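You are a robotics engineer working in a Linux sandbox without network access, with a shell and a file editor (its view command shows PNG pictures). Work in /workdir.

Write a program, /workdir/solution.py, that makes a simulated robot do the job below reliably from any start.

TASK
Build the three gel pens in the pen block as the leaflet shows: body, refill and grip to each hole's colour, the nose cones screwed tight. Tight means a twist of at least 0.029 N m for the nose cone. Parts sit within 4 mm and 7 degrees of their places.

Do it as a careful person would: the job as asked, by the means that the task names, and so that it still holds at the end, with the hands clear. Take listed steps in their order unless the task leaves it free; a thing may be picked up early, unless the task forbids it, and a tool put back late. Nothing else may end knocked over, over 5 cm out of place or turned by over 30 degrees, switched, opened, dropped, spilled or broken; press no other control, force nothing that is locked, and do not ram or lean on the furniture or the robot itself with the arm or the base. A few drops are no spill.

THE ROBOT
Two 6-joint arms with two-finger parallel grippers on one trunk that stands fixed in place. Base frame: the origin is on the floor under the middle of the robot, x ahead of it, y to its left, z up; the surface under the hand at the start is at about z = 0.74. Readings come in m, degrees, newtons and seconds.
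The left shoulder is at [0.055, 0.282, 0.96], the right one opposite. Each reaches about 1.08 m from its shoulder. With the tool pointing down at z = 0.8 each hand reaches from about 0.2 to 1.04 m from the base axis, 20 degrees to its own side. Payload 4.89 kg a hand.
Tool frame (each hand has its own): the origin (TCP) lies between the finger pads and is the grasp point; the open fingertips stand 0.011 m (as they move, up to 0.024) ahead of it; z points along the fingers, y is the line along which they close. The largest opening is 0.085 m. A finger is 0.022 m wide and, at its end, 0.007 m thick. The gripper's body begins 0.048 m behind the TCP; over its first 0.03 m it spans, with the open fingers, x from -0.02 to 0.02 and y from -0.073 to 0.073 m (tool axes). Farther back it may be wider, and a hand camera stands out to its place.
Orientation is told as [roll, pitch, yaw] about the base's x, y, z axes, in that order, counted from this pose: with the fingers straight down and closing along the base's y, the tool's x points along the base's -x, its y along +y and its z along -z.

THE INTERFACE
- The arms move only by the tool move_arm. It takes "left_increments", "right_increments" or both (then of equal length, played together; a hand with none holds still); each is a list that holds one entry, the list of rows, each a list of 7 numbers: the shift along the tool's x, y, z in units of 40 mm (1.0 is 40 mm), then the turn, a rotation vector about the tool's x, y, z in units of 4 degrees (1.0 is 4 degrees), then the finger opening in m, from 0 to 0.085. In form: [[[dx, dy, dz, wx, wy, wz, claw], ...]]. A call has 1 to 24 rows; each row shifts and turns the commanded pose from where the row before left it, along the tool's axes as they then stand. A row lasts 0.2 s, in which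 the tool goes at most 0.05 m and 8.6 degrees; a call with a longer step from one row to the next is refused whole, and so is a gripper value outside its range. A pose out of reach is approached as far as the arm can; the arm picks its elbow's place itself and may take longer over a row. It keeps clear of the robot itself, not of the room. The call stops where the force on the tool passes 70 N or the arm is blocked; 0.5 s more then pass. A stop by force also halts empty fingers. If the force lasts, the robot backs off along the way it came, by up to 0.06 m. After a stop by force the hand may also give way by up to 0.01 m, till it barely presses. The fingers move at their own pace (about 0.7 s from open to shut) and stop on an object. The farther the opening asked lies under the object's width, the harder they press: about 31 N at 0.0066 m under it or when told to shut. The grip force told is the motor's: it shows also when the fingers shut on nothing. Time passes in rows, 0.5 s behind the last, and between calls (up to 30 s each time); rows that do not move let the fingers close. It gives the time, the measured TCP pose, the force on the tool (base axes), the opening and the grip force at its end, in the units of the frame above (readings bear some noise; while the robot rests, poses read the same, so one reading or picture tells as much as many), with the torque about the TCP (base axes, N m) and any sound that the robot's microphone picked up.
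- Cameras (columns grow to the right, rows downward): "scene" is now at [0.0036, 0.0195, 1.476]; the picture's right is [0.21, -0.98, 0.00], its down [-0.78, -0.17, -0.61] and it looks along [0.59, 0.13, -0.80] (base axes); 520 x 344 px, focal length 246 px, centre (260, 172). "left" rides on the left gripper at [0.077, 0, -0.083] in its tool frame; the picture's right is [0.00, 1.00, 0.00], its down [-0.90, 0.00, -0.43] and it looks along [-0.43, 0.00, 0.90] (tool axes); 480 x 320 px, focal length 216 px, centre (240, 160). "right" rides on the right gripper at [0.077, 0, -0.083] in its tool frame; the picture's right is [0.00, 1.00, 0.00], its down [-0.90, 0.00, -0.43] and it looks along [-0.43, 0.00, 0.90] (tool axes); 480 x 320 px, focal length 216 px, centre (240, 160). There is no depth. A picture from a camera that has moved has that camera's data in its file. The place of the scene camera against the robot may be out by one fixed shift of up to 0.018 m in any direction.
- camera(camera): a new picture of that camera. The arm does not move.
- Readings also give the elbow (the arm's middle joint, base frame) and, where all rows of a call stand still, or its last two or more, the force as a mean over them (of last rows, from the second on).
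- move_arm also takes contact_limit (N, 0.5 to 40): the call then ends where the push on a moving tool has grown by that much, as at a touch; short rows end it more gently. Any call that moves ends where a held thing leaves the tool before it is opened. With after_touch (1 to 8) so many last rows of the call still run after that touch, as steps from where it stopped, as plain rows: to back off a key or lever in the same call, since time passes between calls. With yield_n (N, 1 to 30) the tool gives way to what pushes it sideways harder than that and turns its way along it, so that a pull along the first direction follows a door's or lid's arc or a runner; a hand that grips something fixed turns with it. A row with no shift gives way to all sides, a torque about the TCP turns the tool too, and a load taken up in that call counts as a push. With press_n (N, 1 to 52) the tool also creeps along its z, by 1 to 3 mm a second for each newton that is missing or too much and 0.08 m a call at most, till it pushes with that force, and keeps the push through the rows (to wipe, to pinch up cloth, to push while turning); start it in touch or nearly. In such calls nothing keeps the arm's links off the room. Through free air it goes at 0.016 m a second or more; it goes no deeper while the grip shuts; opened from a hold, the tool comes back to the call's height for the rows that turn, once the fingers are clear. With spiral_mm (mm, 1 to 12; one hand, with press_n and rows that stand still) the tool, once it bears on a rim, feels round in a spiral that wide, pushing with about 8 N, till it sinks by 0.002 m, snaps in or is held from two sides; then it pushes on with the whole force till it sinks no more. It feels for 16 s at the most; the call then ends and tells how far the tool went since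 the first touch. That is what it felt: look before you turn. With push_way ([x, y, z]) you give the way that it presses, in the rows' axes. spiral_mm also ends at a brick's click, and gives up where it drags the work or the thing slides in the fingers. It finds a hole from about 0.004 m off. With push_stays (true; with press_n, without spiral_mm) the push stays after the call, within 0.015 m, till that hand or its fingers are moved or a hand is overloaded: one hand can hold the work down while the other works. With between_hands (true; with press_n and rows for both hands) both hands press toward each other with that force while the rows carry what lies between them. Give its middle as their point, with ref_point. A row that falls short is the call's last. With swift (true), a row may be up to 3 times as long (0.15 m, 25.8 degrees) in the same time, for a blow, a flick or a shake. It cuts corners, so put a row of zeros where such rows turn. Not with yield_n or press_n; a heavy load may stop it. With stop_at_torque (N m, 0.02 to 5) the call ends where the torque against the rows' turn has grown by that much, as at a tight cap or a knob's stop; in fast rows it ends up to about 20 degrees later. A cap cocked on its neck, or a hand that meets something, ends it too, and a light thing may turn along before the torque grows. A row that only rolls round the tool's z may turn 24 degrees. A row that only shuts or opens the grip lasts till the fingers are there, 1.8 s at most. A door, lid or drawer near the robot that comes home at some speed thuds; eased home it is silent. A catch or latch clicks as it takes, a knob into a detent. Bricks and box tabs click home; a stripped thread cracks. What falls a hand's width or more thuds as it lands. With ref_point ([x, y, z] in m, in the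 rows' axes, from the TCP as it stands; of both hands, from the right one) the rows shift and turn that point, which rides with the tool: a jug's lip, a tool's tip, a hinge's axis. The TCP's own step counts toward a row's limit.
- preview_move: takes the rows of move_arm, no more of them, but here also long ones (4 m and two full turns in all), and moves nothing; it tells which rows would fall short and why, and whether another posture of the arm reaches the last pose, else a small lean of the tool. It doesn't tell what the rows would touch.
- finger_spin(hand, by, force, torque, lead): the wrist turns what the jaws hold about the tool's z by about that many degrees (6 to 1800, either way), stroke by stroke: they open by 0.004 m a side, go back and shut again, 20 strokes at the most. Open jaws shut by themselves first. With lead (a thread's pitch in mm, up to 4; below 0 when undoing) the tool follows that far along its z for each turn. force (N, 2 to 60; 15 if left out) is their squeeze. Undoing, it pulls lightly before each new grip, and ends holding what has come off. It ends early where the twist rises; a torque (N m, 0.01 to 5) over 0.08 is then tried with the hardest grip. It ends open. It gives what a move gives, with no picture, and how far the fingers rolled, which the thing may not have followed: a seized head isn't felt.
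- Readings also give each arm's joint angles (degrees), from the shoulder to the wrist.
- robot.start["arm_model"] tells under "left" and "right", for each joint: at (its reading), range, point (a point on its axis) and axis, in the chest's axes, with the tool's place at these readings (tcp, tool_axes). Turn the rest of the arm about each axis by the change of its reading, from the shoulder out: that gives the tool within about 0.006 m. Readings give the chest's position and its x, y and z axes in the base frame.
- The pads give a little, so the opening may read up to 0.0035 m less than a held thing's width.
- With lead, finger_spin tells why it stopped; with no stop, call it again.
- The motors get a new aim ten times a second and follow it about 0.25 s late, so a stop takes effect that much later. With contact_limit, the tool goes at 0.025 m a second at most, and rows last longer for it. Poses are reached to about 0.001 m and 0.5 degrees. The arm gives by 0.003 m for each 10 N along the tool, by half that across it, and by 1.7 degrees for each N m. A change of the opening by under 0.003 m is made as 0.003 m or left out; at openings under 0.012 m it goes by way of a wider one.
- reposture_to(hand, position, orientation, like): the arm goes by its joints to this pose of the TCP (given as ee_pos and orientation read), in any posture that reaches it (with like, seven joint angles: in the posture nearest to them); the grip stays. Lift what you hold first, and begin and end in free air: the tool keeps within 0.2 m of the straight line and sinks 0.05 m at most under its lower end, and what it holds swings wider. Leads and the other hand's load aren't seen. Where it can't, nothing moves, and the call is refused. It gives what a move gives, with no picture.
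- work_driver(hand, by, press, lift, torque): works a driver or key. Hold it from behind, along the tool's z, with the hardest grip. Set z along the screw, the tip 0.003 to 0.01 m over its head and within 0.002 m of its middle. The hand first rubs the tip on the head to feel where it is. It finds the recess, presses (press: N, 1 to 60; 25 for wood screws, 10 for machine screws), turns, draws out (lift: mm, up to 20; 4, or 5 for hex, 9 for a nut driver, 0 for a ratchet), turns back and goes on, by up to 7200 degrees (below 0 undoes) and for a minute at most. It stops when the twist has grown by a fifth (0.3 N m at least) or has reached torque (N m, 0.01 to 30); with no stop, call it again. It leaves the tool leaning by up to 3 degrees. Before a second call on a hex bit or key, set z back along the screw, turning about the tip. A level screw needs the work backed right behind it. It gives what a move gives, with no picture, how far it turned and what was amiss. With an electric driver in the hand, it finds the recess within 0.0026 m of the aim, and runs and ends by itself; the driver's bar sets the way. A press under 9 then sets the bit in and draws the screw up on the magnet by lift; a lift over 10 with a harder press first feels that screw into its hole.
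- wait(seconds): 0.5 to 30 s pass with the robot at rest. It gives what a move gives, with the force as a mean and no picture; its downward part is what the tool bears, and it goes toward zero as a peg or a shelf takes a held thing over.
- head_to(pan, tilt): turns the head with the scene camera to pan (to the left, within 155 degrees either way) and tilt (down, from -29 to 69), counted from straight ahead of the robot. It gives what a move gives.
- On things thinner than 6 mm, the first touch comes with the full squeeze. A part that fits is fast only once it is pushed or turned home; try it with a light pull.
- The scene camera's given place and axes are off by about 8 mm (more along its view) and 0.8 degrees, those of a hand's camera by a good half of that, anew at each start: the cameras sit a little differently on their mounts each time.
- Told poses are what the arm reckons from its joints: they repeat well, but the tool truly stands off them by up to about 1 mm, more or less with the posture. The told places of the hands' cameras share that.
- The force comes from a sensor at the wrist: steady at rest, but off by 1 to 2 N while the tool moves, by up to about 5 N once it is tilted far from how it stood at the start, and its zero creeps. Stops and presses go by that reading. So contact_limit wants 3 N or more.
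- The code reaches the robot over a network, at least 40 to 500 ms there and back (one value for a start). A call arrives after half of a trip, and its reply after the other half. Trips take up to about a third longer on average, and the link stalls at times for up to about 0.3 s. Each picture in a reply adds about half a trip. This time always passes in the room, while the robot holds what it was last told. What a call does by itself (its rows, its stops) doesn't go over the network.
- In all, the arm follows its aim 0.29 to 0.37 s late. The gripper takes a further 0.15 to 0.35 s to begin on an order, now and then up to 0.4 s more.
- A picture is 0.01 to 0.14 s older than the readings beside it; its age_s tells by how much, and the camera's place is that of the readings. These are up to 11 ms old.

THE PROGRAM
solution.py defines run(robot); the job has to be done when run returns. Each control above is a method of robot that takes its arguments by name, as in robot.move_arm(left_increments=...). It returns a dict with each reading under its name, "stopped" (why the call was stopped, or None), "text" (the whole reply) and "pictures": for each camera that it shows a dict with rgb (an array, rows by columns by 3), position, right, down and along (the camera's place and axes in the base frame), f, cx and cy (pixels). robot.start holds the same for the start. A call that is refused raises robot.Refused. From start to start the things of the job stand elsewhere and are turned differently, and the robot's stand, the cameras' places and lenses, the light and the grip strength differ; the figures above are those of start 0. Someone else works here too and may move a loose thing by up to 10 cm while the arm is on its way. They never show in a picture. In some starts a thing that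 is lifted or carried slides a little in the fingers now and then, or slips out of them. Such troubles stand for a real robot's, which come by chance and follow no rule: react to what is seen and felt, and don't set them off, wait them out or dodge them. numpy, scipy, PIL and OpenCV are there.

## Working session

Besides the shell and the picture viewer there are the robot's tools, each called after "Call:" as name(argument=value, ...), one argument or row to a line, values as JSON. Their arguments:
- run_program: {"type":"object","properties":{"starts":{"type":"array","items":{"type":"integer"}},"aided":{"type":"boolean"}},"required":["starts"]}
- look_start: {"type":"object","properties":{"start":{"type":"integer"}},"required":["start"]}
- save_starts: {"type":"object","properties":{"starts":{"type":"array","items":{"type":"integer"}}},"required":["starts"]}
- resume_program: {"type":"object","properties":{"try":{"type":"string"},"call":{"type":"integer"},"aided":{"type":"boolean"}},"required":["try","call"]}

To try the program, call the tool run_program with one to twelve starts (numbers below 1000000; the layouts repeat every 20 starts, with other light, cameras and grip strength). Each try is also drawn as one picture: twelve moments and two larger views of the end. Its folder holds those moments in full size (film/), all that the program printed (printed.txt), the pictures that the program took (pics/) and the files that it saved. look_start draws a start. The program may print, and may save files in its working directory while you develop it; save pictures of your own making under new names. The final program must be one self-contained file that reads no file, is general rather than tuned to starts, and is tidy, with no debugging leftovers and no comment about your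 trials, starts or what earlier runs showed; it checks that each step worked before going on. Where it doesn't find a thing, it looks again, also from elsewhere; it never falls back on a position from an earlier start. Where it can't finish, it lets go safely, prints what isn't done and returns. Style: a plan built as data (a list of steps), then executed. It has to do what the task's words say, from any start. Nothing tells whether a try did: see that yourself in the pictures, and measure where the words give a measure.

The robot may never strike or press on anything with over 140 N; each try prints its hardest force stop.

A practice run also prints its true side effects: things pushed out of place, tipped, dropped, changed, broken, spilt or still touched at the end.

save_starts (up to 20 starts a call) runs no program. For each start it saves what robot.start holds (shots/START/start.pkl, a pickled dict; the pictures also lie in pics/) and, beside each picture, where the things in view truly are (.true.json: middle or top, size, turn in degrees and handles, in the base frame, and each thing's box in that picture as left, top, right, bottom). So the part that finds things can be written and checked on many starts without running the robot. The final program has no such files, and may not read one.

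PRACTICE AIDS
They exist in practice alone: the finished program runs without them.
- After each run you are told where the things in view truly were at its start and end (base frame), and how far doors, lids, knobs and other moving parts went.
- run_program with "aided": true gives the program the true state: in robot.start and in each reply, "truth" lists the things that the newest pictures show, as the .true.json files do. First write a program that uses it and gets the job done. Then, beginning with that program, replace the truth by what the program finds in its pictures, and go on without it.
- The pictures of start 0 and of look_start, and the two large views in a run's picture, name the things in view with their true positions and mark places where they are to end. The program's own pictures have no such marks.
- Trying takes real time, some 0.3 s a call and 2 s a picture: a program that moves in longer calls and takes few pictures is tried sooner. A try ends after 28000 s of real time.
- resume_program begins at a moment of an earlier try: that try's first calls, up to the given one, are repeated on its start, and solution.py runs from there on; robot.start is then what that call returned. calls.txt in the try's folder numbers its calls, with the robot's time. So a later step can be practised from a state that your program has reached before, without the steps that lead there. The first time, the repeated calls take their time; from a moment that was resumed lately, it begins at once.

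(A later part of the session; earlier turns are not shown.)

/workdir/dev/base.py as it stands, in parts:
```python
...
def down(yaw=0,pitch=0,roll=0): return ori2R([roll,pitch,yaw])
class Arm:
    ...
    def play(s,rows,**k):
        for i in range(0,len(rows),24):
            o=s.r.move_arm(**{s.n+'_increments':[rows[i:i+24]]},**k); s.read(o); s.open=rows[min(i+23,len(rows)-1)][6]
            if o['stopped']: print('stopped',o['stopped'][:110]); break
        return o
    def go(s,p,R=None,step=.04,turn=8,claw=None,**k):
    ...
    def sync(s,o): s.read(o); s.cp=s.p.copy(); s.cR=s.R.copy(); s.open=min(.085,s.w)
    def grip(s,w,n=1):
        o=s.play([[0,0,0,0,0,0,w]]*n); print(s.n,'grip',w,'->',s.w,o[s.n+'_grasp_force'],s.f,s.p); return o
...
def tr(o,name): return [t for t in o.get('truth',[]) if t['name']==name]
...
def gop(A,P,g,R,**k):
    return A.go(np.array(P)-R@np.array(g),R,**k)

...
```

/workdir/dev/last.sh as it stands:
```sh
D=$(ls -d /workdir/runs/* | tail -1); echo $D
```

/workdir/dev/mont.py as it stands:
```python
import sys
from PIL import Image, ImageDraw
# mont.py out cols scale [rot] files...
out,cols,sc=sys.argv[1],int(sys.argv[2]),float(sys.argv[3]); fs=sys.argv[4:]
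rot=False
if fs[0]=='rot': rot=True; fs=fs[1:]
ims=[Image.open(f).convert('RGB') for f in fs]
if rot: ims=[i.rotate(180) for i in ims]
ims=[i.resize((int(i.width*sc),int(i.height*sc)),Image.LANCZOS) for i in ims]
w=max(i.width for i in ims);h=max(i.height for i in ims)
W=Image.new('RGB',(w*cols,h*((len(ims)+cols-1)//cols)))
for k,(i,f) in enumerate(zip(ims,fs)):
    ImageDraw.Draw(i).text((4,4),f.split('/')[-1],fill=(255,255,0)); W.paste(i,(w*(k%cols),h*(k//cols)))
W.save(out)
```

Call:
run_program(
  starts=[0],
  aided=true,
)

```text
start 0: the program ran to its end; ended at 185 s after 78 calls; force stops 0; side effects: gel grip teal is still touched; gel body purple is still touched; picture: runs/013_start0/film.png
truly, at the start (base frame, m): pen block middle [0.489, 0.162, 0.761], turned -112.0 degrees; gel pen body middle [0.537, 0.38, 0.766], turned -162.0 degrees; gel refill middle [0.608, -0.149, 0.808], turned 94.0 degrees; pen grip middle [0.603, -0.022, 0.754], turned 124.0 degrees; gel pen body middle [0.58, 0.393, 0.766], turned -162.0 degrees; gel refill middle [0.601, -0.059, 0.808], turned 94.0 degrees; pen grip middle [0.574, -0.059, 0.764], turned 90.0 degrees; gel pen body middle [0.494, 0.366, 0.766], turned -162.0 degrees; gel refill middle [0.605, -0.104, 0.808], turned 94.0 degrees; pen grip middle [0.559, -0.199, 0.746], turned -11.0 degrees; nose cone middle [0.526, -0.037, 0.755], turned 128.0 degrees; nose cone middle [0.53, -0.111, 0.755], turned -178.0 degrees; nose cone middle [0.573, -0.124, 0.755], turned -53.0 degrees; pen rest middle [0.536, 0.38, 0.752], turned -72.0 degrees; gel pen leaflet middle [0.78, 0.237, 0.873], turned -101.0 degrees; pen parts board middle [0.555, -0.108, 0.76], turned -86.0 degrees
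truly, at the end (base frame, m): pen block middle [0.489, 0.163, 0.761], turned -112.0 degrees; gel pen body middle [0.537, 0.38, 0.766], turned -162.0 degrees; gel refill middle [0.608, -0.149, 0.808], turned 94.0 degrees; pen grip middle [0.603, -0.022, 0.754], turned 124.0 degrees; gel pen body middle [0.58, 0.393, 0.766], turned -162.0 degrees; gel refill middle [0.601, -0.057, 0.809], turned 94.0 degrees; pen grip middle [0.466, 0.109, 0.903], turned 90.0 degrees; gel pen body middle [0.468, 0.111, 0.818], turned -22.0 degrees; pen grip middle [0.559, -0.199, 0.746], turned -11.0 degrees; nose cone middle [0.526, -0.037, 0.755], turned 128.0 degrees; nose cone middle [0.53, -0.111, 0.755], turned -178.0 degrees; nose cone middle [0.573, -0.124, 0.755], turned -53.0 degrees; pen parts board middle [0.555, -0.108, 0.76], turned -86.0 degrees; pen rest middle [0.536, 0.38, 0.752], turned -72.0 degrees; gel pen leaflet middle [0.78, 0.237, 0.873], turned -101.0 degrees
None
  truth gel refill ([0.468, 0.111, 0.888], 96.0, 1) tcp [0.4689 0.1106 0.9091] w 0.0056 28.9
  truth gel pen body ([0.467, 0.111, 0.818], -24.0, 1) tcp [0.4615 0.1167 0.8291] w 0.0115 31.0
gel refill (0, 0) touch [-0.3 -0.2 -4.5] False
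  truth gel refill ([0.468, 0.111, 0.935], 96.0, 0) tcp [0.4681 0.1108 0.9565] w 0.0056 28.7
  truth gel pen body ([0.467, 0.111, 0.818], -24.0, 1) tcp [0.4615 0.1167 0.8291] w 0.0115 31.0
  truth gel refill ([0.468, 0.111, 0.947], 96.0, 0) tcp [0.4682 0.1106 0.9684] w 0.0056 28.7
None
  truth gel refill ([0.467, 0.111, 0.844], 124.0, 1) tcp [0.4682 0.1103 0.9708] w 0.0248 0.1
  truth pen grip ([0.575, -0.059, 0.764], 90.0, 1) tcp [ 0.5746 -0.0591  0.7894] w 0.0089 9.3
  truth pen grip ([0.575, -0.059, 0.935], 90.0, 1) tcp [ 0.5739 -0.0594  0.9602] w 0.0089 9.9
pen grip (0, 2) touch [-0.2  2.2  0.3] True
   TEXT the right tool went since the first touch: [-0.0011, -0.0037, -0.0344]
   TEXT stopped in row 2 (right hand): it sank and bears again, or is held from two sides; the commanded pose is now the measured one
   after [ -1.2  -1.2 -34.3] dt 14.4 [-0.3 -0.7  1.8] w 0.0133 [3.5, -2.3, 1.8] stopped in row 2 (right hand): it sank and bears again, or is held from two sides; the commanded pose is now the measured one
  truth pen grip ([0.468, 0.111, 0.864], 90.0, 1) tcp [0.4672 0.1098 0.8892] w 0.0133 30.7
  truth gel pen body ([0.468, 0.111, 0.818], -24.0, 1) tcp [0.4615 0.1167 0.8291] w 0.0115 31.0
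pen grip (2, 0) touch [ 2.3 -0.3  0.3] True
   TEXT the right tool went since the first touch: [-0.0037, -0.0001, -0.0343]
   TEXT stopped in row 2 (right hand): it sank and bears again, or is held from two sides; the commanded pose is now the measured one
   after [ -1.3  -0.2 -34.2] dt 15.1 [-0.5 -0.1  1.7] w 0.0133 [3.2, -2.6, 2.0] stopped in row 2 (right hand): it sank and bears again, or is held from two sides; the commanded pose is now the measured one
  truth pen grip ([0.468, 0.111, 0.864], 90.0, 1) tcp [0.4671 0.1108 0.8893] w 0.0133 30.7
  truth gel pen body ([0.468, 0.112, 0.818], -23.0, 0) tcp [0.4615 0.1167 0.8291] w 0.0115 31.0
pen grip (0, 0) touch [-0.2  0.3 -1.3] True
   TEXT the right tool went since the first touch: [-0.0005, -0.0017, -0.0002]
   after [ -0.7  -1.4 -34.5] dt 20.7 [2.2 2.8 8. ] w 0.0133 [2.2, -4.3, 1.3] None
  truth pen grip ([0.468, 0.11, 0.864], 87.0, 1) tcp [0.4677 0.1096 0.889 ] w 0.0133 30.7
  truth gel pen body ([0.468, 0.111, 0.818], -22.0, 1) tcp [0.4615 0.1167 0.8291] w 0.0115 31.0
```

```bash
cd /workdir; head -40 $(bash dev/last.sh)/printed.txt | cut -c1-330
```

```text
hold 0.0115 [ 2.7 -2.   2. ]
  truth gel pen body ([0.467, 0.112, 0.818], -24.0, 0) tcp [0.4615 0.1167 0.8291] w 0.0115 31.0
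  truth gel refill ([0.605, -0.103, 0.809], 94.0, 0) tcp [ 0.6048 -0.1037  0.8298] w 0.0056 29.1
  truth gel refill ([0.605, -0.103, 0.819], 94.0, 0) tcp [ 0.6046 -0.1035  0.8402] w 0.0056 28.0
  truth gel refill ([0.605, -0.104, 0.838], 94.0, 0) tcp [ 0.6046 -0.1043  0.8596] w 0.0056 28.3
  truth gel refill ([0.606, -0.104, 0.878], 94.0, 0) tcp [ 0.6053 -0.1042  0.8994] w 0.0056 28.9
  truth gel refill ([0.605, -0.104, 0.958], 94.0, 0) tcp [ 0.6053 -0.1041  0.9795] w 0.0056 28.1
  truth gel refill ([0.468, 0.111, 0.959], 95.0, 0) tcp [0.4689 0.1106 0.9797] w 0.0056 28.4
gel refill (0, 2) touch [-0.2  1.5 -0.5] True
   TEXT the right tool went since the first touch: [0.0003, -0.0031, 0.0001]
   TEXT stopped in row 2 (right hand): it sank and bears again, or is held from two sides; the commanded pose is now the measured one
   after [  0.1  -1.5 -51.6] dt 16.7 [-0.7  0.1  0.3] w 0.0056 [4.1, -2.2, 2.9] stopped in row 2 (right hand): it sank and bears again, or is held from two sides; the commanded pose is now the measured one
  truth gel refill ([0.468, 0.11, 0.888], 95.0, 1) tcp [0.4685 0.1095 0.9094] w 0.0056 28.7
  truth gel pen body ([0.467, 0.111, 0.818], -24.0, 1) tcp [0.4615 0.1167 0.8291] w 0.0115 31.0
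gel refill (2, 0) touch [ 2.2 -0.   0.4] True
   TEXT the right tool went since the first touch: [-0.0019, -0.0004, -0.0522]
   after [  0.5  -0.4 -51.9] dt 10.6 [-1.1  0.3  4. ] w 0.0056 [3.9, -1.4, 2.3] None
  truth gel refill ([0.468, 0.111, 0.888], 96.0, 1) tcp [0.4689 0.1106 0.9091] w 0.0056 28.9
  truth gel pen body ([0.467, 0.111, 0.818], -24.0, 1) tcp [0.4615 0.1167 0.8291] w 0.0115 31.0
gel refill (0, 0) touch [-0.3 -0.2 -4.5] False
  truth gel refill ([0.468, 0.111, 0.935], 96.0, 0) tcp [0.4681 0.1108 0.9565] w 0.0056 28.7
  truth gel pen body ([0.467, 0.111, 0.818], -24.0, 1) tcp [0.4615 0.1167 0.8291] w 0.0115 31.0
  truth gel refill ([0.468, 0.111, 0.947], 96.0, 0) tcp [0.4682 0.1106 0.9684] w 0.0056 28.7
None
  truth gel refill ([0.467, 0.111, 0.844], 124.0, 1) tcp [0.4682 0.1103 0.9708] w 0.0248 0.1
  truth pen grip ([0.575, -0.059, 0.764], 90.0, 1) tcp [ 0.5746 -0.0591  0.7894] w 0.0089 9.3
  truth pen grip ([0.575, -0.059, 0.935], 90.0, 1) tcp [ 0.5739 -0.0594  0.9602] w 0.0089 9.9
pen grip (0, 2) touch [-0.2  2.2  0.3] True
   TEXT the right tool went since the first touch: [-0.0011, -0.0037, -0.0344]
   TEXT stopped in row 2 (right hand): it sank and bears again, or is held from two sides; the commanded pose is now the measured one
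   after [ -1.2  -1.2 -34.3] dt 14.4 [-0.3 -0.7  1.8] w 0.0133 [3.5, -2.3, 1.8] stopped in row 2 (right hand): it sank and bears again, or is held from two sides; the commanded pose is now the measured one
  truth pen grip ([0.468, 0.111, 0.864], 90.0, 1) tcp [0.4672 0.1098 0.8892] w 0.0133 30.7
  truth gel pen body ([0.468, 0.111, 0.818], -24.0, 1) tcp [0.4615 0.1167 0.8291] w 0.0115 31.0
pen grip (2, 0) touch [ 2.3 -0.3  0.3] True
   TEXT the right tool went since the first touch: [-0.0037, -0.0001, -0.0343]
   TEXT stopped in row 2 (right hand): it sank and bears again, or is held from two sides; the commanded pose is now the measured one
   after [ -1.3  -0.2 -34.2] dt 15.1 [-0.5 -0.1  1.7] w 0.0133 [3.2, -2.6, 2.0] stopped in row 2 (right hand): it sank and bears again, or is held from two sides; the commanded pose is now the measured one
  truth pen grip ([0.468, 0.111, 0.864], 90.0, 1) tcp [0.4671 0.1108 0.8893] w 0.0133 30.7
  truth gel pen body ([0.468, 0.112, 0.818], -23.0, 0) tcp [0.4615 0.1167 0.8291] w 0.0115 31.0
pen grip (0, 0) touch [-0.2  0.3 -1.3] True
```

```bash
cd /workdir; tail -2 runs/013_start0/calls.txt; cat > dev/e12.py <<'EOF'
import builtins
def run(robot):
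    global print
    say=builtins.print
    def quiet(*a,**k):
        if a and a[0]=='stopped' and 'changed by as much' not in a[1]: say(*a)
    print=quiet
    L=Arm(robot,'left'); Rr=Arm(robot,'right'); Rr.open=.006
    up=np.array([0,0,1.])
    blk=np.array([.489,.162,.782]); u=np.array([np.cos(np.radians(-112)),np.sin(np.radians(-112)),0])
    hole=blk+.055*u; hx,hy=hole[:2]
    def T(A,n,p=None,tell=True):
        o=robot.camera(camera=A.n); c=tr(o,n); p=A.p if p is None else p
        t=min(c,key=lambda t:np.linalg.norm(np.array(t['centre'])-p)) if c else None
        if tell: say('  truth',n,t and (t['centre'],t['yaw'],t['tilt']),'tcp',A.p,'w',A.w,A.o[A.n+'_grasp_force'])
        return t
    def ex(o):
        import re
        for l in o['text'].split('\n'):
            if not re.match(r'(t:|left_|right_|chest|head pan|left joints|right joints)',l): say('   TEXT',l[:300])
    def spiral(name,z0,dx,dy,g=(0,0,0),R=None,press=8,mm=4,back=True):
        R=Rr.cR if R is None else R
        P=np.array([hx+dx*.001,hy+dy*.001,z0])
        gop(Rr,P+.008*up,g,R,step=.004,contact_limit=3); o=gop(Rr,P-.004*up,g,R,step=.001,contact_limit=3)
        say(name,(dx,dy),'touch',np.round((Rr.p+Rr.R@np.array(g)-[hx,hy,z0])*1000,1),bool(o['stopped']))
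        t0=o['t']; o=robot.move_arm(right_increments=[[[0,0,0,0,0,0,Rr.open]]*2],press_n=press,spiral_mm=mm,push_way=[float(v) for v in Rr.R.T@-up]); op=Rr.open; Rr.sync(o); Rr.open=op; ex(o)
        say('   after',np.round((Rr.p+Rr.R@np.array(g)-[hx,hy,z0])*1000,1),'dt',round(o['t']-t0,1),Rr.f,'w',Rr.w,o['left_ft_force'])
        T(Rr,name); T(L,'gel pen body',hole)
        if back: gop(Rr,Rr.p+Rr.R@np.array(g)+(z0+.008-(Rr.p+Rr.R@np.array(g))[2])*up,g,R,step=.002); T(Rr,name)
    spiral('pen grip',.9235,0,1,R=down(),back=False)
    Rr.grip(.028); Rr.go(Rr.p+.08*up,step=.01); T(Rr,'pen grip')
    h=np.array([.79,.62,0]); c=np.array([.526,-.037,.7566])-.007*h; g=[-.0066,0,.0203]
    Rr.go([.526,-.037,.95],down(38)); R=down(38,45); gop(Rr,c+.1*up,g,R); gop(Rr,c+.02*up,g,R,step=.01); gop(Rr,c,g,R,step=.003,contact_limit=4); Rr.grip(0.0); T(Rr,'nose cone')
    gop(Rr,c+.18*up,g,R,step=.02); T(Rr,'nose cone')
    top=np.array([hx,hy,.884+.004]); gop(Rr,[.5,-.02,.95],g,down(70,-10)); R=down(95,-58); gop(Rr,top+.035*up+[0,-.06,0],g,R);  gop(Rr,top+.035*up,g,R); gop(Rr,top+.025*up,g,R); T(Rr,'nose cone')
    spiral('nose cone',.889,0,2,g,R,press=4)
    spiral('nose cone',.889,2,0,g,R,press=4)
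    spiral('nose cone',.889,-1,-1,g,R,press=4,back=False)
    Rr.grip(.028); Rr.go(Rr.p-Rr.R[:,2]*.04,step=.01); t=T(Rr,'nose cone')
    x,y,z=t['centre']
    Rr.go(Rr.p+.06*up); Rr.go([x,y,.97],down(95)); Rr.go([x,y,.97],down(0)); Rr.go([x,y,z-.011+.0245+.0005],step=.006,contact_limit=5); T(Rr,'nose cone')
EOF
cat dev/base.py dev/e12.py > solution.py
```

```text
77 182.4 s camera
78 185.4 s move_arm
```

Call:
resume_program(
  try="013_start0",
  call=78,
  aided=true,
)

```text
start 0: the program ran to its end; ended at 289 s after 48 calls; force stops 0; side effects: gel body purple is still touched; picture: runs/014_start0/film.png
truly, at the start (base frame, m): pen block middle [0.489, 0.162, 0.761], turned -112.0 degrees; gel pen body middle [0.537, 0.38, 0.766], turned -162.0 degrees; gel refill middle [0.608, -0.149, 0.808], turned 94.0 degrees; pen grip middle [0.603, -0.022, 0.754], turned 124.0 degrees; gel pen body middle [0.58, 0.393, 0.766], turned -162.0 degrees; gel refill middle [0.601, -0.059, 0.808], turned 94.0 degrees; pen grip middle [0.574, -0.059, 0.764], turned 90.0 degrees; gel pen body middle [0.494, 0.366, 0.766], turned -162.0 degrees; gel refill middle [0.605, -0.104, 0.808], turned 94.0 degrees; pen grip middle [0.559, -0.199, 0.746], turned -11.0 degrees; nose cone middle [0.526, -0.037, 0.755], turned 128.0 degrees; nose cone middle [0.53, -0.111, 0.755], turned -178.0 degrees; nose cone middle [0.573, -0.124, 0.755], turned -53.0 degrees; pen rest middle [0.536, 0.38, 0.752], turned -72.0 degrees; gel pen leaflet middle [0.78, 0.237, 0.873], turned -101.0 degrees; pen parts board middle [0.555, -0.108, 0.76], turned -86.0 degrees
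truly, at the end (base frame, m): pen block middle [0.489, 0.163, 0.761], turned -112.0 degrees; gel pen body middle [0.537, 0.38, 0.766], turned -162.0 degrees; gel refill middle [0.608, -0.149, 0.808], turned 94.0 degrees; pen grip middle [0.603, -0.022, 0.754], turned 124.0 degrees; gel pen body middle [0.58, 0.393, 0.766], turned -162.0 degrees; gel refill middle [0.603, -0.061, 0.809], turned 94.0 degrees; pen grip middle [0.468, 0.112, 0.864], turned 85.0 degrees; gel pen body middle [0.468, 0.112, 0.818], turned -21.0 degrees; pen grip middle [0.559, -0.199, 0.746], turned -11.0 degrees; nose cone middle [0.468, 0.111, 0.892], turned -173.0 degrees; nose cone middle [0.53, -0.111, 0.755], turned -178.0 degrees; nose cone middle [0.573, -0.124, 0.755], turned -53.0 degrees; pen parts board middle [0.555, -0.108, 0.76], turned -86.0 degrees; pen rest middle [0.536, 0.38, 0.752], turned -72.0 degrees; gel pen leaflet middle [0.78, 0.237, 0.873], turned -101.0 degrees
grip ([0.468, 0.111, 0.864], 89.0, 2) tcp [0.468  0.1113 0.8893] w 0.0133 30.8
  truth gel pen body ([0.468, 0.112, 0.818], -22.0, 1) tcp [0.4622 0.1161 0.8288] w 0.0115 31.1
  truth pen grip ([0.468, 0.111, 0.864], 89.0, 1) tcp [0.4677 0.1109 0.9693] w 0.0281 0.0
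  truth nose cone ([0.526, -0.036, 0.756], 126.0, 102) tcp [ 0.5277 -0.0352  0.7763] w 0.0129 31.4
  truth nose cone ([0.526, -0.036, 0.935], 126.0, 102) tcp [ 0.5279 -0.0355  0.955 ] w 0.0129 30.8
  truth nose cone ([0.468, 0.11, 0.92], -173.0, 2) tcp [0.4698 0.0904 0.9188] w 0.0129 30.6
nose cone (0, 2) touch [0.3 2.1 1.9] True
   TEXT the right tool went since the first touch: [-0.0011, -0.0007, -0.0043]
   TEXT stopped in row 2 (right hand): it sank and bears again, or is held from two sides; the commanded pose is now the measured one
   after [-1.7  1.  -2.8] dt 13.7 [-0.6  0.2 -0.9] w 0.0129 [2.8, -3.0, 1.6]
  truth nose cone ([0.467, 0.111, 0.892], -171.0, 0) tcp [0.4691 0.0914 0.8911] w 0.0129 30.9
  truth gel pen body ([0.467, 0.112, 0.818], -22.0, 0) tcp [0.4622 0.1161 0.8288] w 0.0115 31.1
  truth nose cone ([0.467, 0.111, 0.903], -172.0, 0) tcp [0.4689 0.0913 0.902 ] w 0.0129 31.0
nose cone (2, 0) touch [-0.4  0.7  5.3] True
   TEXT the right tool went since the first touch: [-0.0001, -0.0017, -0.0031]
   TEXT stopped in row 2 (right hand): it sank and bears again, or is held from two sides; the commanded pose is now the measured one
   after [-0.7 -0.7 -2.9] dt 8.3 [ 0.   0.5 -0.8] w 0.0129 [3.3, -3.0, 3.0]
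  truth nose cone ([0.467, 0.109, 0.892], -171.0, 1) tcp [0.4699 0.0896 0.8908] w 0.0129 30.4
  truth gel pen body ([0.467, 0.111, 0.818], -22.0, 1) tcp [0.4622 0.1161 0.8288] w 0.0115 31.1
  truth nose cone ([0.468, 0.109, 0.903], -172.0, 0) tcp [0.4696 0.0898 0.902 ] w 0.0129 30.8
nose cone (-1, -1) touch [-0.7 -0.8 -2.9] True
   TEXT the right tool went since the first touch: [-0.0003, 0.0022, 0.0001]
   TEXT stopped in row 2 (right hand): it sank and bears again, or is held from two sides; the commanded pose is now the measured one
   after [-0.4  1.7 -2.8] dt 11.3 [-0.8 -1.1 -0.5] w 0.0129 [3.5, -1.4, 1.6]
  truth nose cone ([0.468, 0.111, 0.892], -173.0, 1) tcp [0.4693 0.092  0.8914] w 0.0129 31.2
  truth gel pen body ([0.468, 0.111, 0.818], -21.0, 0) tcp [0.4622 0.1161 0.8288] w 0.0115 31.1
  truth nose cone ([0.468, 0.112, 0.892], -173.0, 0) tcp [0.4715 0.0582 0.9125] w 0.0281 0.0
  truth nose cone ([0.468, 0.111, 0.892], -173.0, 0) tcp [0.4684 0.1118 0.9062] w 0.0281 0.0
```

```bash
cd /workdir; head -22 $(bash dev/last.sh)/printed.txt | cut -c1-230; tail -1 $(bash dev/last.sh)/calls.txt
```

```text
pen grip (0, 1) touch [0.6 0.2 0.1] True
   TEXT the right tool went since the first touch: [-0.0011, -0.0002, -0.0342]
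   TEXT stopped in row 2 (right hand): it sank and bears again, or is held from two sides; the commanded pose is now the measured one
   after [ -0.4   0.3 -34.2] dt 13.2 [0.  0.3 1.2] w 0.0133 [3.2, -2.3, 2.2]
  truth pen grip ([0.468, 0.111, 0.864], 89.0, 2) tcp [0.468  0.1113 0.8893] w 0.0133 30.8
  truth gel pen body ([0.468, 0.112, 0.818], -22.0, 1) tcp [0.4622 0.1161 0.8288] w 0.0115 31.1
  truth pen grip ([0.468, 0.111, 0.864], 89.0, 1) tcp [0.4677 0.1109 0.9693] w 0.0281 0.0
  truth nose cone ([0.526, -0.036, 0.756], 126.0, 102) tcp [ 0.5277 -0.0352  0.7763] w 0.0129 31.4
  truth nose cone ([0.526, -0.036, 0.935], 126.0, 102) tcp [ 0.5279 -0.0355  0.955 ] w 0.0129 30.8
  truth nose cone ([0.468, 0.11, 0.92], -173.0, 2) tcp [0.4698 0.0904 0.9188] w 0.0129 30.6
nose cone (0, 2) touch [0.3 2.1 1.9] True
   TEXT the right tool went since the first touch: [-0.0011, -0.0007, -0.0043]
   TEXT stopped in row 2 (right hand): it sank and bears again, or is held from two sides; the commanded pose is now the measured one
   after [-1.7  1.  -2.8] dt 13.7 [-0.6  0.2 -0.9] w 0.0129 [2.8, -3.0, 1.6]
  truth nose cone ([0.467, 0.111, 0.892], -171.0, 0) tcp [0.4691 0.0914 0.8911] w 0.0129 30.9
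  truth gel pen body ([0.467, 0.112, 0.818], -22.0, 0) tcp [0.4622 0.1161 0.8288] w 0.0115 31.1
  truth nose cone ([0.467, 0.111, 0.903], -172.0, 0) tcp [0.4689 0.0913 0.902 ] w 0.0129 31.0
nose cone (2, 0) touch [-0.4  0.7  5.3] True
   TEXT the right tool went since the first touch: [-0.0001, -0.0017, -0.0031]
   TEXT stopped in row 2 (right hand): it sank and bears again, or is held from two sides; the commanded pose is now the measured one
   after [-0.7 -0.7 -2.9] dt 8.3 [ 0.   0.5 -0.8] w 0.0129 [3.3, -3.0, 3.0]
  truth nose cone ([0.467, 0.109, 0.892], -171.0, 1) tcp [0.4699 0.0896 0.8908] w 0.0129 30.4
126 289.1 s camera
```

```bash
cd /workdir; cat > dev/e13.py <<'EOF'
import builtins
def run(robot):
    global print
    say=builtins.print
    def quiet(*a,**k):
        if a and a[0]=='stopped' and 'changed by as much' not in a[1]: say(*a)
    print=quiet
    L=Arm(robot,'left'); Rr=Arm(robot,'right')
    def T(tag=''):
        o=robot.camera(camera='right'); r={}
        for n in ('nose cone','gel pen body'):
            c=tr(o,n)
            if c: r[n]=min(c,key=lambda t:np.linalg.norm(np.array(t['centre'])-[.468,.111,.86]))
        say(tag,[(t['centre'],t['yaw'],t['tilt']) for t in r.values()],'tcp',Rr.p,Rr.o['right_orientation'],'w',Rr.w,Rr.o['right_ft_force'],Rr.o['right_moment'],Rr.o['left_moment'])
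    def ex(o):
        import re
        for l in o['text'].split('\n'):
            if not re.match(r'(t:|left_|right_|chest|head pan|left joints|right joints)',l): say('   TEXT',l[:300])
    T()
    for i in range(8):
        o=robot.finger_spin(hand='right',by=240,force=15,lead=.75,torque=.045); Rr.sync(o); ex(o); T(o['t'])
        if o['fingers rolled']<230: break
    Rr.go(Rr.p,down(60)); Rr.grip(0); T('gripped')
    for i in range(14):
        o=Rr.play([[0,0,0,0,0,.75,0]]+[[0]*7]*3); ex(o); T(i)
EOF
cat dev/base.py dev/e13.py > solution.py
```

```text
(no output)
```

Call:
resume_program(
  try="014_start0",
  call=126,
  aided=true,
)

```text
start 0: the program ran to its end; ended at 426 s after 42 calls; force stops 0; side effects: gel cone is still touched; gel body purple is still touched; picture: runs/015_start0/film.png
truly, at the start (base frame, m): pen block middle [0.489, 0.162, 0.761], turned -112.0 degrees; gel pen body middle [0.537, 0.38, 0.766], turned -162.0 degrees; gel refill middle [0.608, -0.149, 0.808], turned 94.0 degrees; pen grip middle [0.603, -0.022, 0.754], turned 124.0 degrees; gel pen body middle [0.58, 0.393, 0.766], turned -162.0 degrees; gel refill middle [0.601, -0.059, 0.808], turned 94.0 degrees; pen grip middle [0.574, -0.059, 0.764], turned 90.0 degrees; gel pen body middle [0.494, 0.366, 0.766], turned -162.0 degrees; gel refill middle [0.605, -0.104, 0.808], turned 94.0 degrees; pen grip middle [0.559, -0.199, 0.746], turned -11.0 degrees; nose cone middle [0.526, -0.037, 0.755], turned 128.0 degrees; nose cone middle [0.53, -0.111, 0.755], turned -178.0 degrees; nose cone middle [0.573, -0.124, 0.755], turned -53.0 degrees; pen rest middle [0.536, 0.38, 0.752], turned -72.0 degrees; gel pen leaflet middle [0.78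, 0.237, 0.873], turned -101.0 degrees; pen parts board middle [0.555, -0.108, 0.76], turned -86.0 degrees
truly, at the end (base frame, m): pen block middle [0.489, 0.163, 0.761], turned -112.0 degrees; gel pen body middle [0.537, 0.38, 0.766], turned -162.0 degrees; gel refill middle [0.608, -0.149, 0.808], turned 94.0 degrees; pen grip middle [0.603, -0.022, 0.754], turned 124.0 degrees; gel pen body middle [0.58, 0.393, 0.766], turned -162.0 degrees; gel refill middle [0.603, -0.061, 0.809], turned 94.0 degrees; pen grip middle [0.468, 0.112, 0.864], turned 80.0 degrees; gel pen body middle [0.468, 0.112, 0.818], turned -22.0 degrees; pen grip middle [0.559, -0.199, 0.746], turned -11.0 degrees; nose cone middle [0.468, 0.111, 0.889], turned 128.0 degrees; nose cone middle [0.53, -0.111, 0.755], turned -178.0 degrees; nose cone middle [0.573, -0.124, 0.755], turned -53.0 degrees; pen parts board middle [0.555, -0.108, 0.76], turned -86.0 degrees; pen rest middle [0.536, 0.38, 0.752], turned -72.0 degrees; gel pen leaflet middle [0.78, 0.237, 0.873], turned -101.0 degrees
 [0.4679 0.1111 0.9066] [0.0, -0.2, 57.2] w 0.0118 [-0.1, 0.2, -0.5] [-0.05, -0.01, 0.04] [0.32, 0.31, -0.01]
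1 [([0.468, 0.111, 0.889], 163.0, 0), ([0.468, 0.112, 0.818], -21.0, 0)] tcp [0.4679 0.1111 0.9066] [0.0, -0.2, 54.2] w 0.0118 [-0.4, 0.3, -0.2] [-0.03, -0.06, 0.04] [0.27, 0.25, -0.01]
2 [([0.468, 0.111, 0.889], 160.0, 0), ([0.468, 0.112, 0.818], -21.0, 0)] tcp [0.4679 0.111  0.9066] [0.0, -0.2, 51.0] w 0.0118 [-0.2, 0.2, -0.1] [-0.01, -0.06, 0.03] [0.29, 0.25, 0.01]
3 [([0.468, 0.111, 0.889], 157.0, 0), ([0.468, 0.112, 0.818], -21.0, 0)] tcp [0.4679 0.111  0.9066] [0.0, -0.1, 48.0] w 0.0118 [0.2, 0.1, -0.1] [-0.01, 0.01, 0.03] [0.29, 0.26, 0.0]
4 [([0.468, 0.111, 0.889], 154.0, 0), ([0.468, 0.112, 0.818], -21.0, 0)] tcp [0.4679 0.111  0.9066] [0.0, -0.1, 45.0] w 0.0118 [0.3, 0.4, -0.1] [-0.06, 0.02, 0.03] [0.31, 0.27, 0.03]
5 [([0.468, 0.111, 0.889], 151.0, 0), ([0.468, 0.112, 0.818], -21.0, 0)] tcp [0.4679 0.111  0.9066] [0.0, -0.1, 42.1] w 0.0118 [-0.2, -0.2, -0.4] [0.02, -0.04, 0.03] [0.27, 0.25, -0.02]
6 [([0.468, 0.111, 0.889], 148.0, 0), ([0.468, 0.112, 0.818], -21.0, 0)] tcp [0.4679 0.111  0.9066] [0.0, -0.1, 39.1] w 0.0118 [0.0, 0.5, 0.1] [-0.06, -0.02, 0.05] [0.32, 0.31, -0.01]
7 [([0.468, 0.111, 0.889], 145.0, 0), ([0.468, 0.112, 0.818], -21.0, 0)] tcp [0.4679 0.111  0.9066] [0.0, -0.1, 36.0] w 0.0118 [-0.1, 0.5, -0.1] [-0.06, -0.07, 0.05] [0.31, 0.28, 0.0]
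8 [([0.468, 0.111, 0.889], 142.0, 0), ([0.468, 0.112, 0.818], -21.0, 0)] tcp [0.4679 0.111  0.9066] [0.0, -0.1, 33.0] w 0.0118 [0.4, -0.2, 0.0] [0.0, 0.03, 0.06] [0.3, 0.3, -0.03]
9 [([0.468, 0.111, 0.889], 139.0, 0), ([0.468, 0.112, 0.818], -21.0, 0)] tcp [0.4679 0.1109 0.9066] [0.1, -0.1, 30.0] w 0.0118 [0.3, 0.4, -0.2] [-0.04, 0.0, 0.06] [0.3, 0.28, -0.02]
10 [([0.468, 0.111, 0.889], 136.0, 0), ([0.468, 0.112, 0.818], -21.0, 0)] tcp [0.4679 0.1109 0.9066] [0.1, -0.1, 27.2] w 0.0118 [0.3, 0.7, -0.7] [-0.06, -0.02, 0.07] [0.29, 0.29, -0.08]
11 [([0.468, 0.111, 0.889], 133.0, 0), ([0.468, 0.112, 0.818], -22.0, 0)] tcp [0.4679 0.1109 0.9066] [0.1, -0.1, 24.2] w 0.0126 [0.4, 0.1, -0.4] [0.0, 0.03, 0.05] [0.3, 0.27, -0.05]
12 [([0.468, 0.111, 0.889], 131.0, 0), ([0.468, 0.112, 0.818], -22.0, 0)] tcp [0.4679 0.1109 0.9066] [0.1, -0.1, 21.2] w 0.0126 [-0.1, 0.6, -0.5] [-0.08, -0.04, 0.07] [0.3, 0.28, -0.04]
13 [([0.468, 0.111, 0.889], 128.0, 0), ([0.468, 0.112, 0.818], -22.0, 0)] tcp [0.4679 0.1109 0.9065] [0.1, -0.1, 18.2] w 0.0126 [0.2, 0.2, -0.8] [-0.01, 0.0, 0.07] [0.31, 0.31, -0.03]
```

```bash
cd /workdir; head -24 $(bash dev/last.sh)/printed.txt | cut -c1-230; tail -1 $(bash dev/last.sh)/calls.txt
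```

```text
 [([0.468, 0.111, 0.892], -173.0, 0), ([0.468, 0.112, 0.818], -21.0, 0)] tcp [0.4684 0.1119 0.9061] [0.1, 0.1, 0.1] w 0.0281 [-0.2, 0.0, 0.3] [0.0, -0.06, 0.0] [0.27, 0.35, -0.05]
   TEXT fingers rolled: 240.0
   TEXT strokes: 3
308.1 [([0.468, 0.111, 0.892], -57.0, 0), ([0.468, 0.112, 0.818], -21.0, 0)] tcp [0.4681 0.1107 0.9064] [0.0, -0.2, -59.7] w 0.0196 [0.4, 0.3, -0.1] [-0.06, 0.03, 0.0] [0.23, 0.3, -0.04]
   TEXT fingers rolled: 240.0
   TEXT strokes: 3
336.0 [([0.468, 0.111, 0.891], 63.0, 0), ([0.468, 0.112, 0.818], -21.0, 0)] tcp [0.4678 0.1111 0.9066] [-0.3, -0.1, 60.5] w 0.0196 [0.3, 0.2, -0.8] [-0.04, 0.03, 0.02] [0.26, 0.32, -0.05]
   TEXT fingers rolled: 240.0
   TEXT strokes: 3
355.3 [([0.468, 0.111, 0.89], -178.0, 0), ([0.468, 0.112, 0.818], -21.0, 0)] tcp [0.4681 0.1111 0.9064] [-0.5, 0.0, 0.3] w 0.0196 [0.3, 0.3, -0.2] [-0.05, 0.03, 0.0] [0.28, 0.34, -0.01]
   TEXT fingers rolled: 240.0
   TEXT strokes: 3
375.1 [([0.468, 0.111, 0.89], -59.0, 0), ([0.468, 0.112, 0.818], -21.0, 0)] tcp [0.4679 0.1108 0.9062] [-0.3, -0.5, -59.7] w 0.0196 [0.1, -0.5, -0.2] [0.05, 0.01, 0.0] [0.31, 0.32, 0.03]
   TEXT fingers rolled: 121.0
   TEXT strokes: 3
   TEXT stopped: the twist at the wrist rose to the torque asked for
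400.1 [([0.468, 0.111, 0.889], 168.0, 0), ([0.468, 0.112, 0.818], -21.0, 0)] tcp [0.4676 0.1111 0.9064] [-0.6, 0.4, 47.2] w 0.02 [-0.4, -0.3, -0.2] [0.03, -0.06, 0.01] [0.25, 0.26, 0.0]
gripped [([0.468, 0.111, 0.889], 169.0, 0), ([0.468, 0.112, 0.818], -21.0, 0)] tcp [0.4679 0.1111 0.9066] [0.0, -0.2, 59.9] w 0.0118 [0.1, -0.2, -0.1] [0.03, 0.03, 0.01] [0.29, 0.25, 0.04]
0 [([0.468, 0.111, 0.889], 166.0, 0), ([0.468, 0.112, 0.818], -21.0, 0)] tcp [0.4679 0.1111 0.9066] [0.0, -0.2, 57.2] w 0.0118 [-0.1, 0.2, -0.5] [-0.05, -0.01, 0.04] [0.32, 0.31, -0.01]
1 [([0.468, 0.111, 0.889], 163.0, 0), ([0.468, 0.112, 0.818], -21.0, 0)] tcp [0.4679 0.1111 0.9066] [0.0, -0.2, 54.2] w 0.0118 [-0.4, 0.3, -0.2] [-0.03, -0.06, 0.04] [0.27, 0.25, -0.01]
2 [([0.468, 0.111, 0.889], 160.0, 0), ([0.468, 0.112, 0.818], -21.0, 0)] tcp [0.4679 0.111  0.9066] [0.0, -0.2, 51.0] w 0.0118 [-0.2, 0.2, -0.1] [-0.01, -0.06, 0.03] [0.29, 0.25, 0.01]
3 [([0.468, 0.111, 0.889], 157.0, 0), ([0.468, 0.112, 0.818], -21.0, 0)] tcp [0.4679 0.111  0.9066] [0.0, -0.1, 48.0] w 0.0118 [0.2, 0.1, -0.1] [-0.01, 0.01, 0.03] [0.29, 0.26, 0.0]
4 [([0.468, 0.111, 0.889], 154.0, 0), ([0.468, 0.112, 0.818], -21.0, 0)] tcp [0.4679 0.111  0.9066] [0.0, -0.1, 45.0] w 0.0118 [0.3, 0.4, -0.1] [-0.06, 0.02, 0.03] [0.31, 0.27, 0.03]
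5 [([0.468, 0.111, 0.889], 151.0, 0), ([0.468, 0.112, 0.818], -21.0, 0)] tcp [0.4679 0.111  0.9066] [0.0, -0.1, 42.1] w 0.0118 [-0.2, -0.2, -0.4] [0.02, -0.04, 0.03] [0.27, 0.25, -0.02]
168 426.0 s camera
```

```bash
cd /workdir; cat > dev/e14.py <<'EOF'
import builtins
def run(robot):
    global print
    say=builtins.print
    print=lambda *a,**k:None
    L=Arm(robot,'left'); Rr=Arm(robot,'right')
    def T(tag=''):
        o=robot.camera(camera='right'); r={}
        for n in ('nose cone','gel pen body'):
            c=tr(o,n)
            if c: r[n]=min(c,key=lambda t:np.linalg.norm(np.array(t['centre'])-[.468,.111,.86]))
        say(tag,[(t['centre'][2],t['yaw']) for t in r.values()],Rr.o['right_orientation'][2],Rr.w,Rr.o['right_moment'][2],Rr.o['left_moment'][2])
    def ex(o):
        import re
        for l in o['text'].split('\n'):
            if not re.match(r'(t:|left_|right_|chest|head pan|left joints|right joints)',l): say('   TEXT',l[:300])
    T()
    for i in range(22):
        o=Rr.play([[0,0,0,0,0,1,0]]*2+[[0]*7]*3); ex(o); T(i)
    o=robot.wait(seconds=2); say(o['text'])
EOF
cat dev/base.py dev/e14.py > solution.py
```

```text
(no output)
```

Call:
resume_program(
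  try="015_start0",
  call=168,
  aided=true,
)

```text
start 0: the program ran to its end; ended at 467 s after 46 calls; force stops 0; side effects: gel cone is still touched; gel body purple is still touched; picture: runs/016_start0/film.png
truly, at the start (base frame, m): pen block middle [0.489, 0.162, 0.761], turned -112.0 degrees; gel pen body middle [0.537, 0.38, 0.766], turned -162.0 degrees; gel refill middle [0.608, -0.149, 0.808], turned 94.0 degrees; pen grip middle [0.603, -0.022, 0.754], turned 124.0 degrees; gel pen body middle [0.58, 0.393, 0.766], turned -162.0 degrees; gel refill middle [0.601, -0.059, 0.808], turned 94.0 degrees; pen grip middle [0.574, -0.059, 0.764], turned 90.0 degrees; gel pen body middle [0.494, 0.366, 0.766], turned -162.0 degrees; gel refill middle [0.605, -0.104, 0.808], turned 94.0 degrees; pen grip middle [0.559, -0.199, 0.746], turned -11.0 degrees; nose cone middle [0.526, -0.037, 0.755], turned 128.0 degrees; nose cone middle [0.53, -0.111, 0.755], turned -178.0 degrees; nose cone middle [0.573, -0.124, 0.755], turned -53.0 degrees; pen rest middle [0.536, 0.38, 0.752], turned -72.0 degrees; gel pen leaflet middle [0.78, 0.237, 0.873], turned -101.0 degrees; pen parts board middle [0.555, -0.108, 0.76], turned -86.0 degrees
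truly, at the end (base frame, m): pen block middle [0.489, 0.163, 0.761], turned -112.0 degrees; gel pen body middle [0.537, 0.38, 0.766], turned -162.0 degrees; gel refill middle [0.608, -0.149, 0.808], turned 94.0 degrees; pen grip middle [0.603, -0.022, 0.754], turned 124.0 degrees; gel pen body middle [0.58, 0.393, 0.766], turned -162.0 degrees; gel refill middle [0.603, -0.061, 0.809], turned 94.0 degrees; pen grip middle [0.468, 0.111, 0.864], turned 74.0 degrees; gel pen body middle [0.468, 0.111, 0.818], turned -23.0 degrees; pen grip middle [0.559, -0.199, 0.746], turned -11.0 degrees; nose cone middle [0.468, 0.11, 0.889], turned 102.0 degrees; nose cone middle [0.53, -0.111, 0.755], turned -178.0 degrees; nose cone middle [0.573, -0.124, 0.755], turned -53.0 degrees; pen parts board middle [0.555, -0.108, 0.76], turned -86.0 degrees; pen rest middle [0.536, 0.38, 0.752], turned -72.0 degrees; gel pen leaflet middle [0.78, 0.237, 0.873], turned -101.0 degrees
15.0), (0.818, -22.0)] 2.4 0.0126 0.05 -0.05
2 [(0.889, 111.0), (0.818, -22.0)] -5.8 0.0126 0.1 -0.12
3 [(0.889, 110.0), (0.818, -22.0)] -13.7 0.0129 0.07 -0.08
4 [(0.889, 110.0), (0.818, -22.0)] -21.8 0.0129 0.03 -0.06
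5 [(0.889, 110.0), (0.818, -22.0)] -30.0 0.0126 0.04 -0.09
6 [(0.889, 109.0), (0.818, -22.0)] -37.6 0.0126 0.1 -0.17
7 [(0.889, 108.0), (0.818, -22.0)] -45.7 0.0126 0.09 -0.08
8 [(0.889, 107.0), (0.818, -22.0)] -53.8 0.0129 0.04 -0.07
9 [(0.889, 107.0), (0.818, -22.0)] -61.8 0.0129 0.05 -0.1
10 [(0.889, 107.0), (0.818, -22.0)] -69.9 0.0126 0.0 0.0
11 [(0.889, 106.0), (0.818, -22.0)] -77.7 0.0126 0.12 -0.18
12 [(0.889, 105.0), (0.818, -23.0)] -85.7 0.0129 0.09 -0.18
13 [(0.889, 104.0), (0.818, -23.0)] -93.7 0.0129 0.02 -0.09
14 [(0.889, 104.0), (0.818, -23.0)] -101.9 0.0129 0.06 -0.15
15 [(0.889, 104.0), (0.818, -23.0)] -109.8 0.0126 0.07 -0.13
16 [(0.889, 103.0), (0.818, -23.0)] -117.8 0.0126 0.08 -0.13
17 [(0.889, 102.0), (0.818, -23.0)] -125.8 0.0129 0.1 -0.12
18 [(0.889, 102.0), (0.818, -23.0)] -133.9 0.0129 0.05 -0.13
   TEXT right hand out of reach, approached as far as the arm can: row 1 (row 1: joint 6 at its end (1 is at the shoulder); short by 0.001 m and 3.0 degrees)
19 [(0.889, 102.0), (0.818, -23.0)] -134.3 0.0129 0.08 -0.14
   TEXT right hand out of reach, approached as far as the arm can: row 1 (row 1: joint 6 at its end (1 is at the shoulder); short by 0.001 m and 4.0 degrees)
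20 [(0.889, 102.0), (0.818, -23.0)] -134.6 0.0129 0.1 -0.14
   TEXT right hand out of reach, approached as far as the arm can: row 1 (row 1: joint 6 at its end (1 is at the shoulder); short by 0.001 m and 4.0 degrees)
21 [(0.889, 102.0), (0.818, -23.0)] -134.5 0.0129 0.06 -0.1
t: 467.1
left_ee_pos: [0.4627, 0.1158, 0.8285]
left_orientation: [0.6, -61.9, -40.8]
left_ft_force: [5.3, -5.2, 3.9]
left_mean force: [5.13, -5.39, 4.15]
left_moment: [0.47, 0.47, -0.11]
left_opening: 0.0115
left_grasp_force: 30.7
left_joint angles: [7.5, 50.5, 0.0, 147.7, 255.8, 61.5, -17.1]
left_elbow: [0.3841, 0.371, 1.2308]
right_ee_pos: [0.4685, 0.1101, 0.9061]
right_orientation: [-0.4, 0.0, -134.5]
right_ft_force: [-2.2, 3.1, -0.3]
right_mean force: [-2.45, 3.05, -0.16]
right_moment: [0.01, 0.02, 0.04]
right_opening: 0.0129
right_grasp_force: 31.0
right_joint angles: [40.7, 29.4, 0.0, 88.3, 117.6, 89.6, 175.2]
right_elbow: [0.214, -0.2789, 1.33]
chest position: [0.0001, 0.0, 0.9601]
chest axes: [[1.0, 0.0, 0.0], [0.0, 1.0, 0.0], [0.0, 0.0, 1.0]]
head pan, tilt: [12.3, 52.7]
```

```bash
cd /workdir; head -14 $(bash dev/last.sh)/printed.txt | cut -c1-230
```

```text
 [(0.889, 128.0), (0.818, -22.0)] 18.2 0.0126 0.06 -0.03
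0 [(0.889, 121.0), (0.818, -22.0)] 10.1 0.0126 0.08 -0.09
1 [(0.889, 115.0), (0.818, -22.0)] 2.4 0.0126 0.05 -0.05
2 [(0.889, 111.0), (0.818, -22.0)] -5.8 0.0126 0.1 -0.12
3 [(0.889, 110.0), (0.818, -22.0)] -13.7 0.0129 0.07 -0.08
4 [(0.889, 110.0), (0.818, -22.0)] -21.8 0.0129 0.03 -0.06
5 [(0.889, 110.0), (0.818, -22.0)] -30.0 0.0126 0.04 -0.09
6 [(0.889, 109.0), (0.818, -22.0)] -37.6 0.0126 0.1 -0.17
7 [(0.889, 108.0), (0.818, -22.0)] -45.7 0.0126 0.09 -0.08
8 [(0.889, 107.0), (0.818, -22.0)] -53.8 0.0129 0.04 -0.07
9 [(0.889, 107.0), (0.818, -22.0)] -61.8 0.0129 0.05 -0.1
10 [(0.889, 107.0), (0.818, -22.0)] -69.9 0.0126 0.0 0.0
11 [(0.889, 106.0), (0.818, -22.0)] -77.7 0.0126 0.12 -0.18
12 [(0.889, 105.0), (0.818, -23.0)] -85.7 0.0129 0.09 -0.18
```

```bash
cd /workdir; python3 - <<'EOF'
import json,pickle,numpy as np
for s in range(20):
    T={}
    for c in ('scene','left','right'):
        for t in json.load(open(f'shots/{s}/pics/000_{c}.true.json'))['things']:
            T[(t['name'],tuple(t['centre']))]=t
    st=pickle.load(open(f'shots/{s}/start.pkl','rb'))
    g=lambda n:[t for k,t in T.items() if k[0]==n]
    b=g('pen block')[0]; bo=g('pen parts board')[0]; lf=g('gel pen leaflet')[0]
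    u=np.array([np.cos(np.radians(b['yaw'])),np.sin(np.radians(b['yaw']))])
    far=max(np.linalg.norm(np.array(b['centre'][:2])+k*.055*u-[.06,-.42]) for k in(-1,1))
    print(s,'blk',b['centre'][:2],b['yaw'],'far %.2f'%far,'board',bo['centre'][:2],bo['yaw'],'leaf',lf['centre'][:2],lf['yaw'],'chest',st['chest position'],np.round(st['chest axes'][0],3),'f',st['pictures']['left']['f'],st['pictures']['right']['f'])
EOF
python3 dev/mont.py view/a.png 3 1.3 $(ls runs/013_start0/pics/*left.png | sed -n '2p;3p') $(ls runs/014_start0/pics/*left.png | tail -1) $(ls runs/014_start0/pics/*right.png | sed -n '5p;6p;7p')
```

```text
0 blk [0.489, 0.162] -112.0 far 0.78 board [0.555, -0.108] -86.0 leaf [0.78, 0.237] -101.0 chest [0.0001, 0.0, 0.9601] [1. 0. 0.] f 215.7 215.7
1 blk [0.545, 0.144] -125.0 far 0.80 board [0.543, -0.084] -86.0 leaf [0.771, 0.131] -93.0 chest [-0.0, -0.0001, 0.96] [1. 0. 0.] f 215.7 215.7Traceback (most recent call last):
  File "<stdin>", line 9, in <module>
IndexError: list index out of range
```

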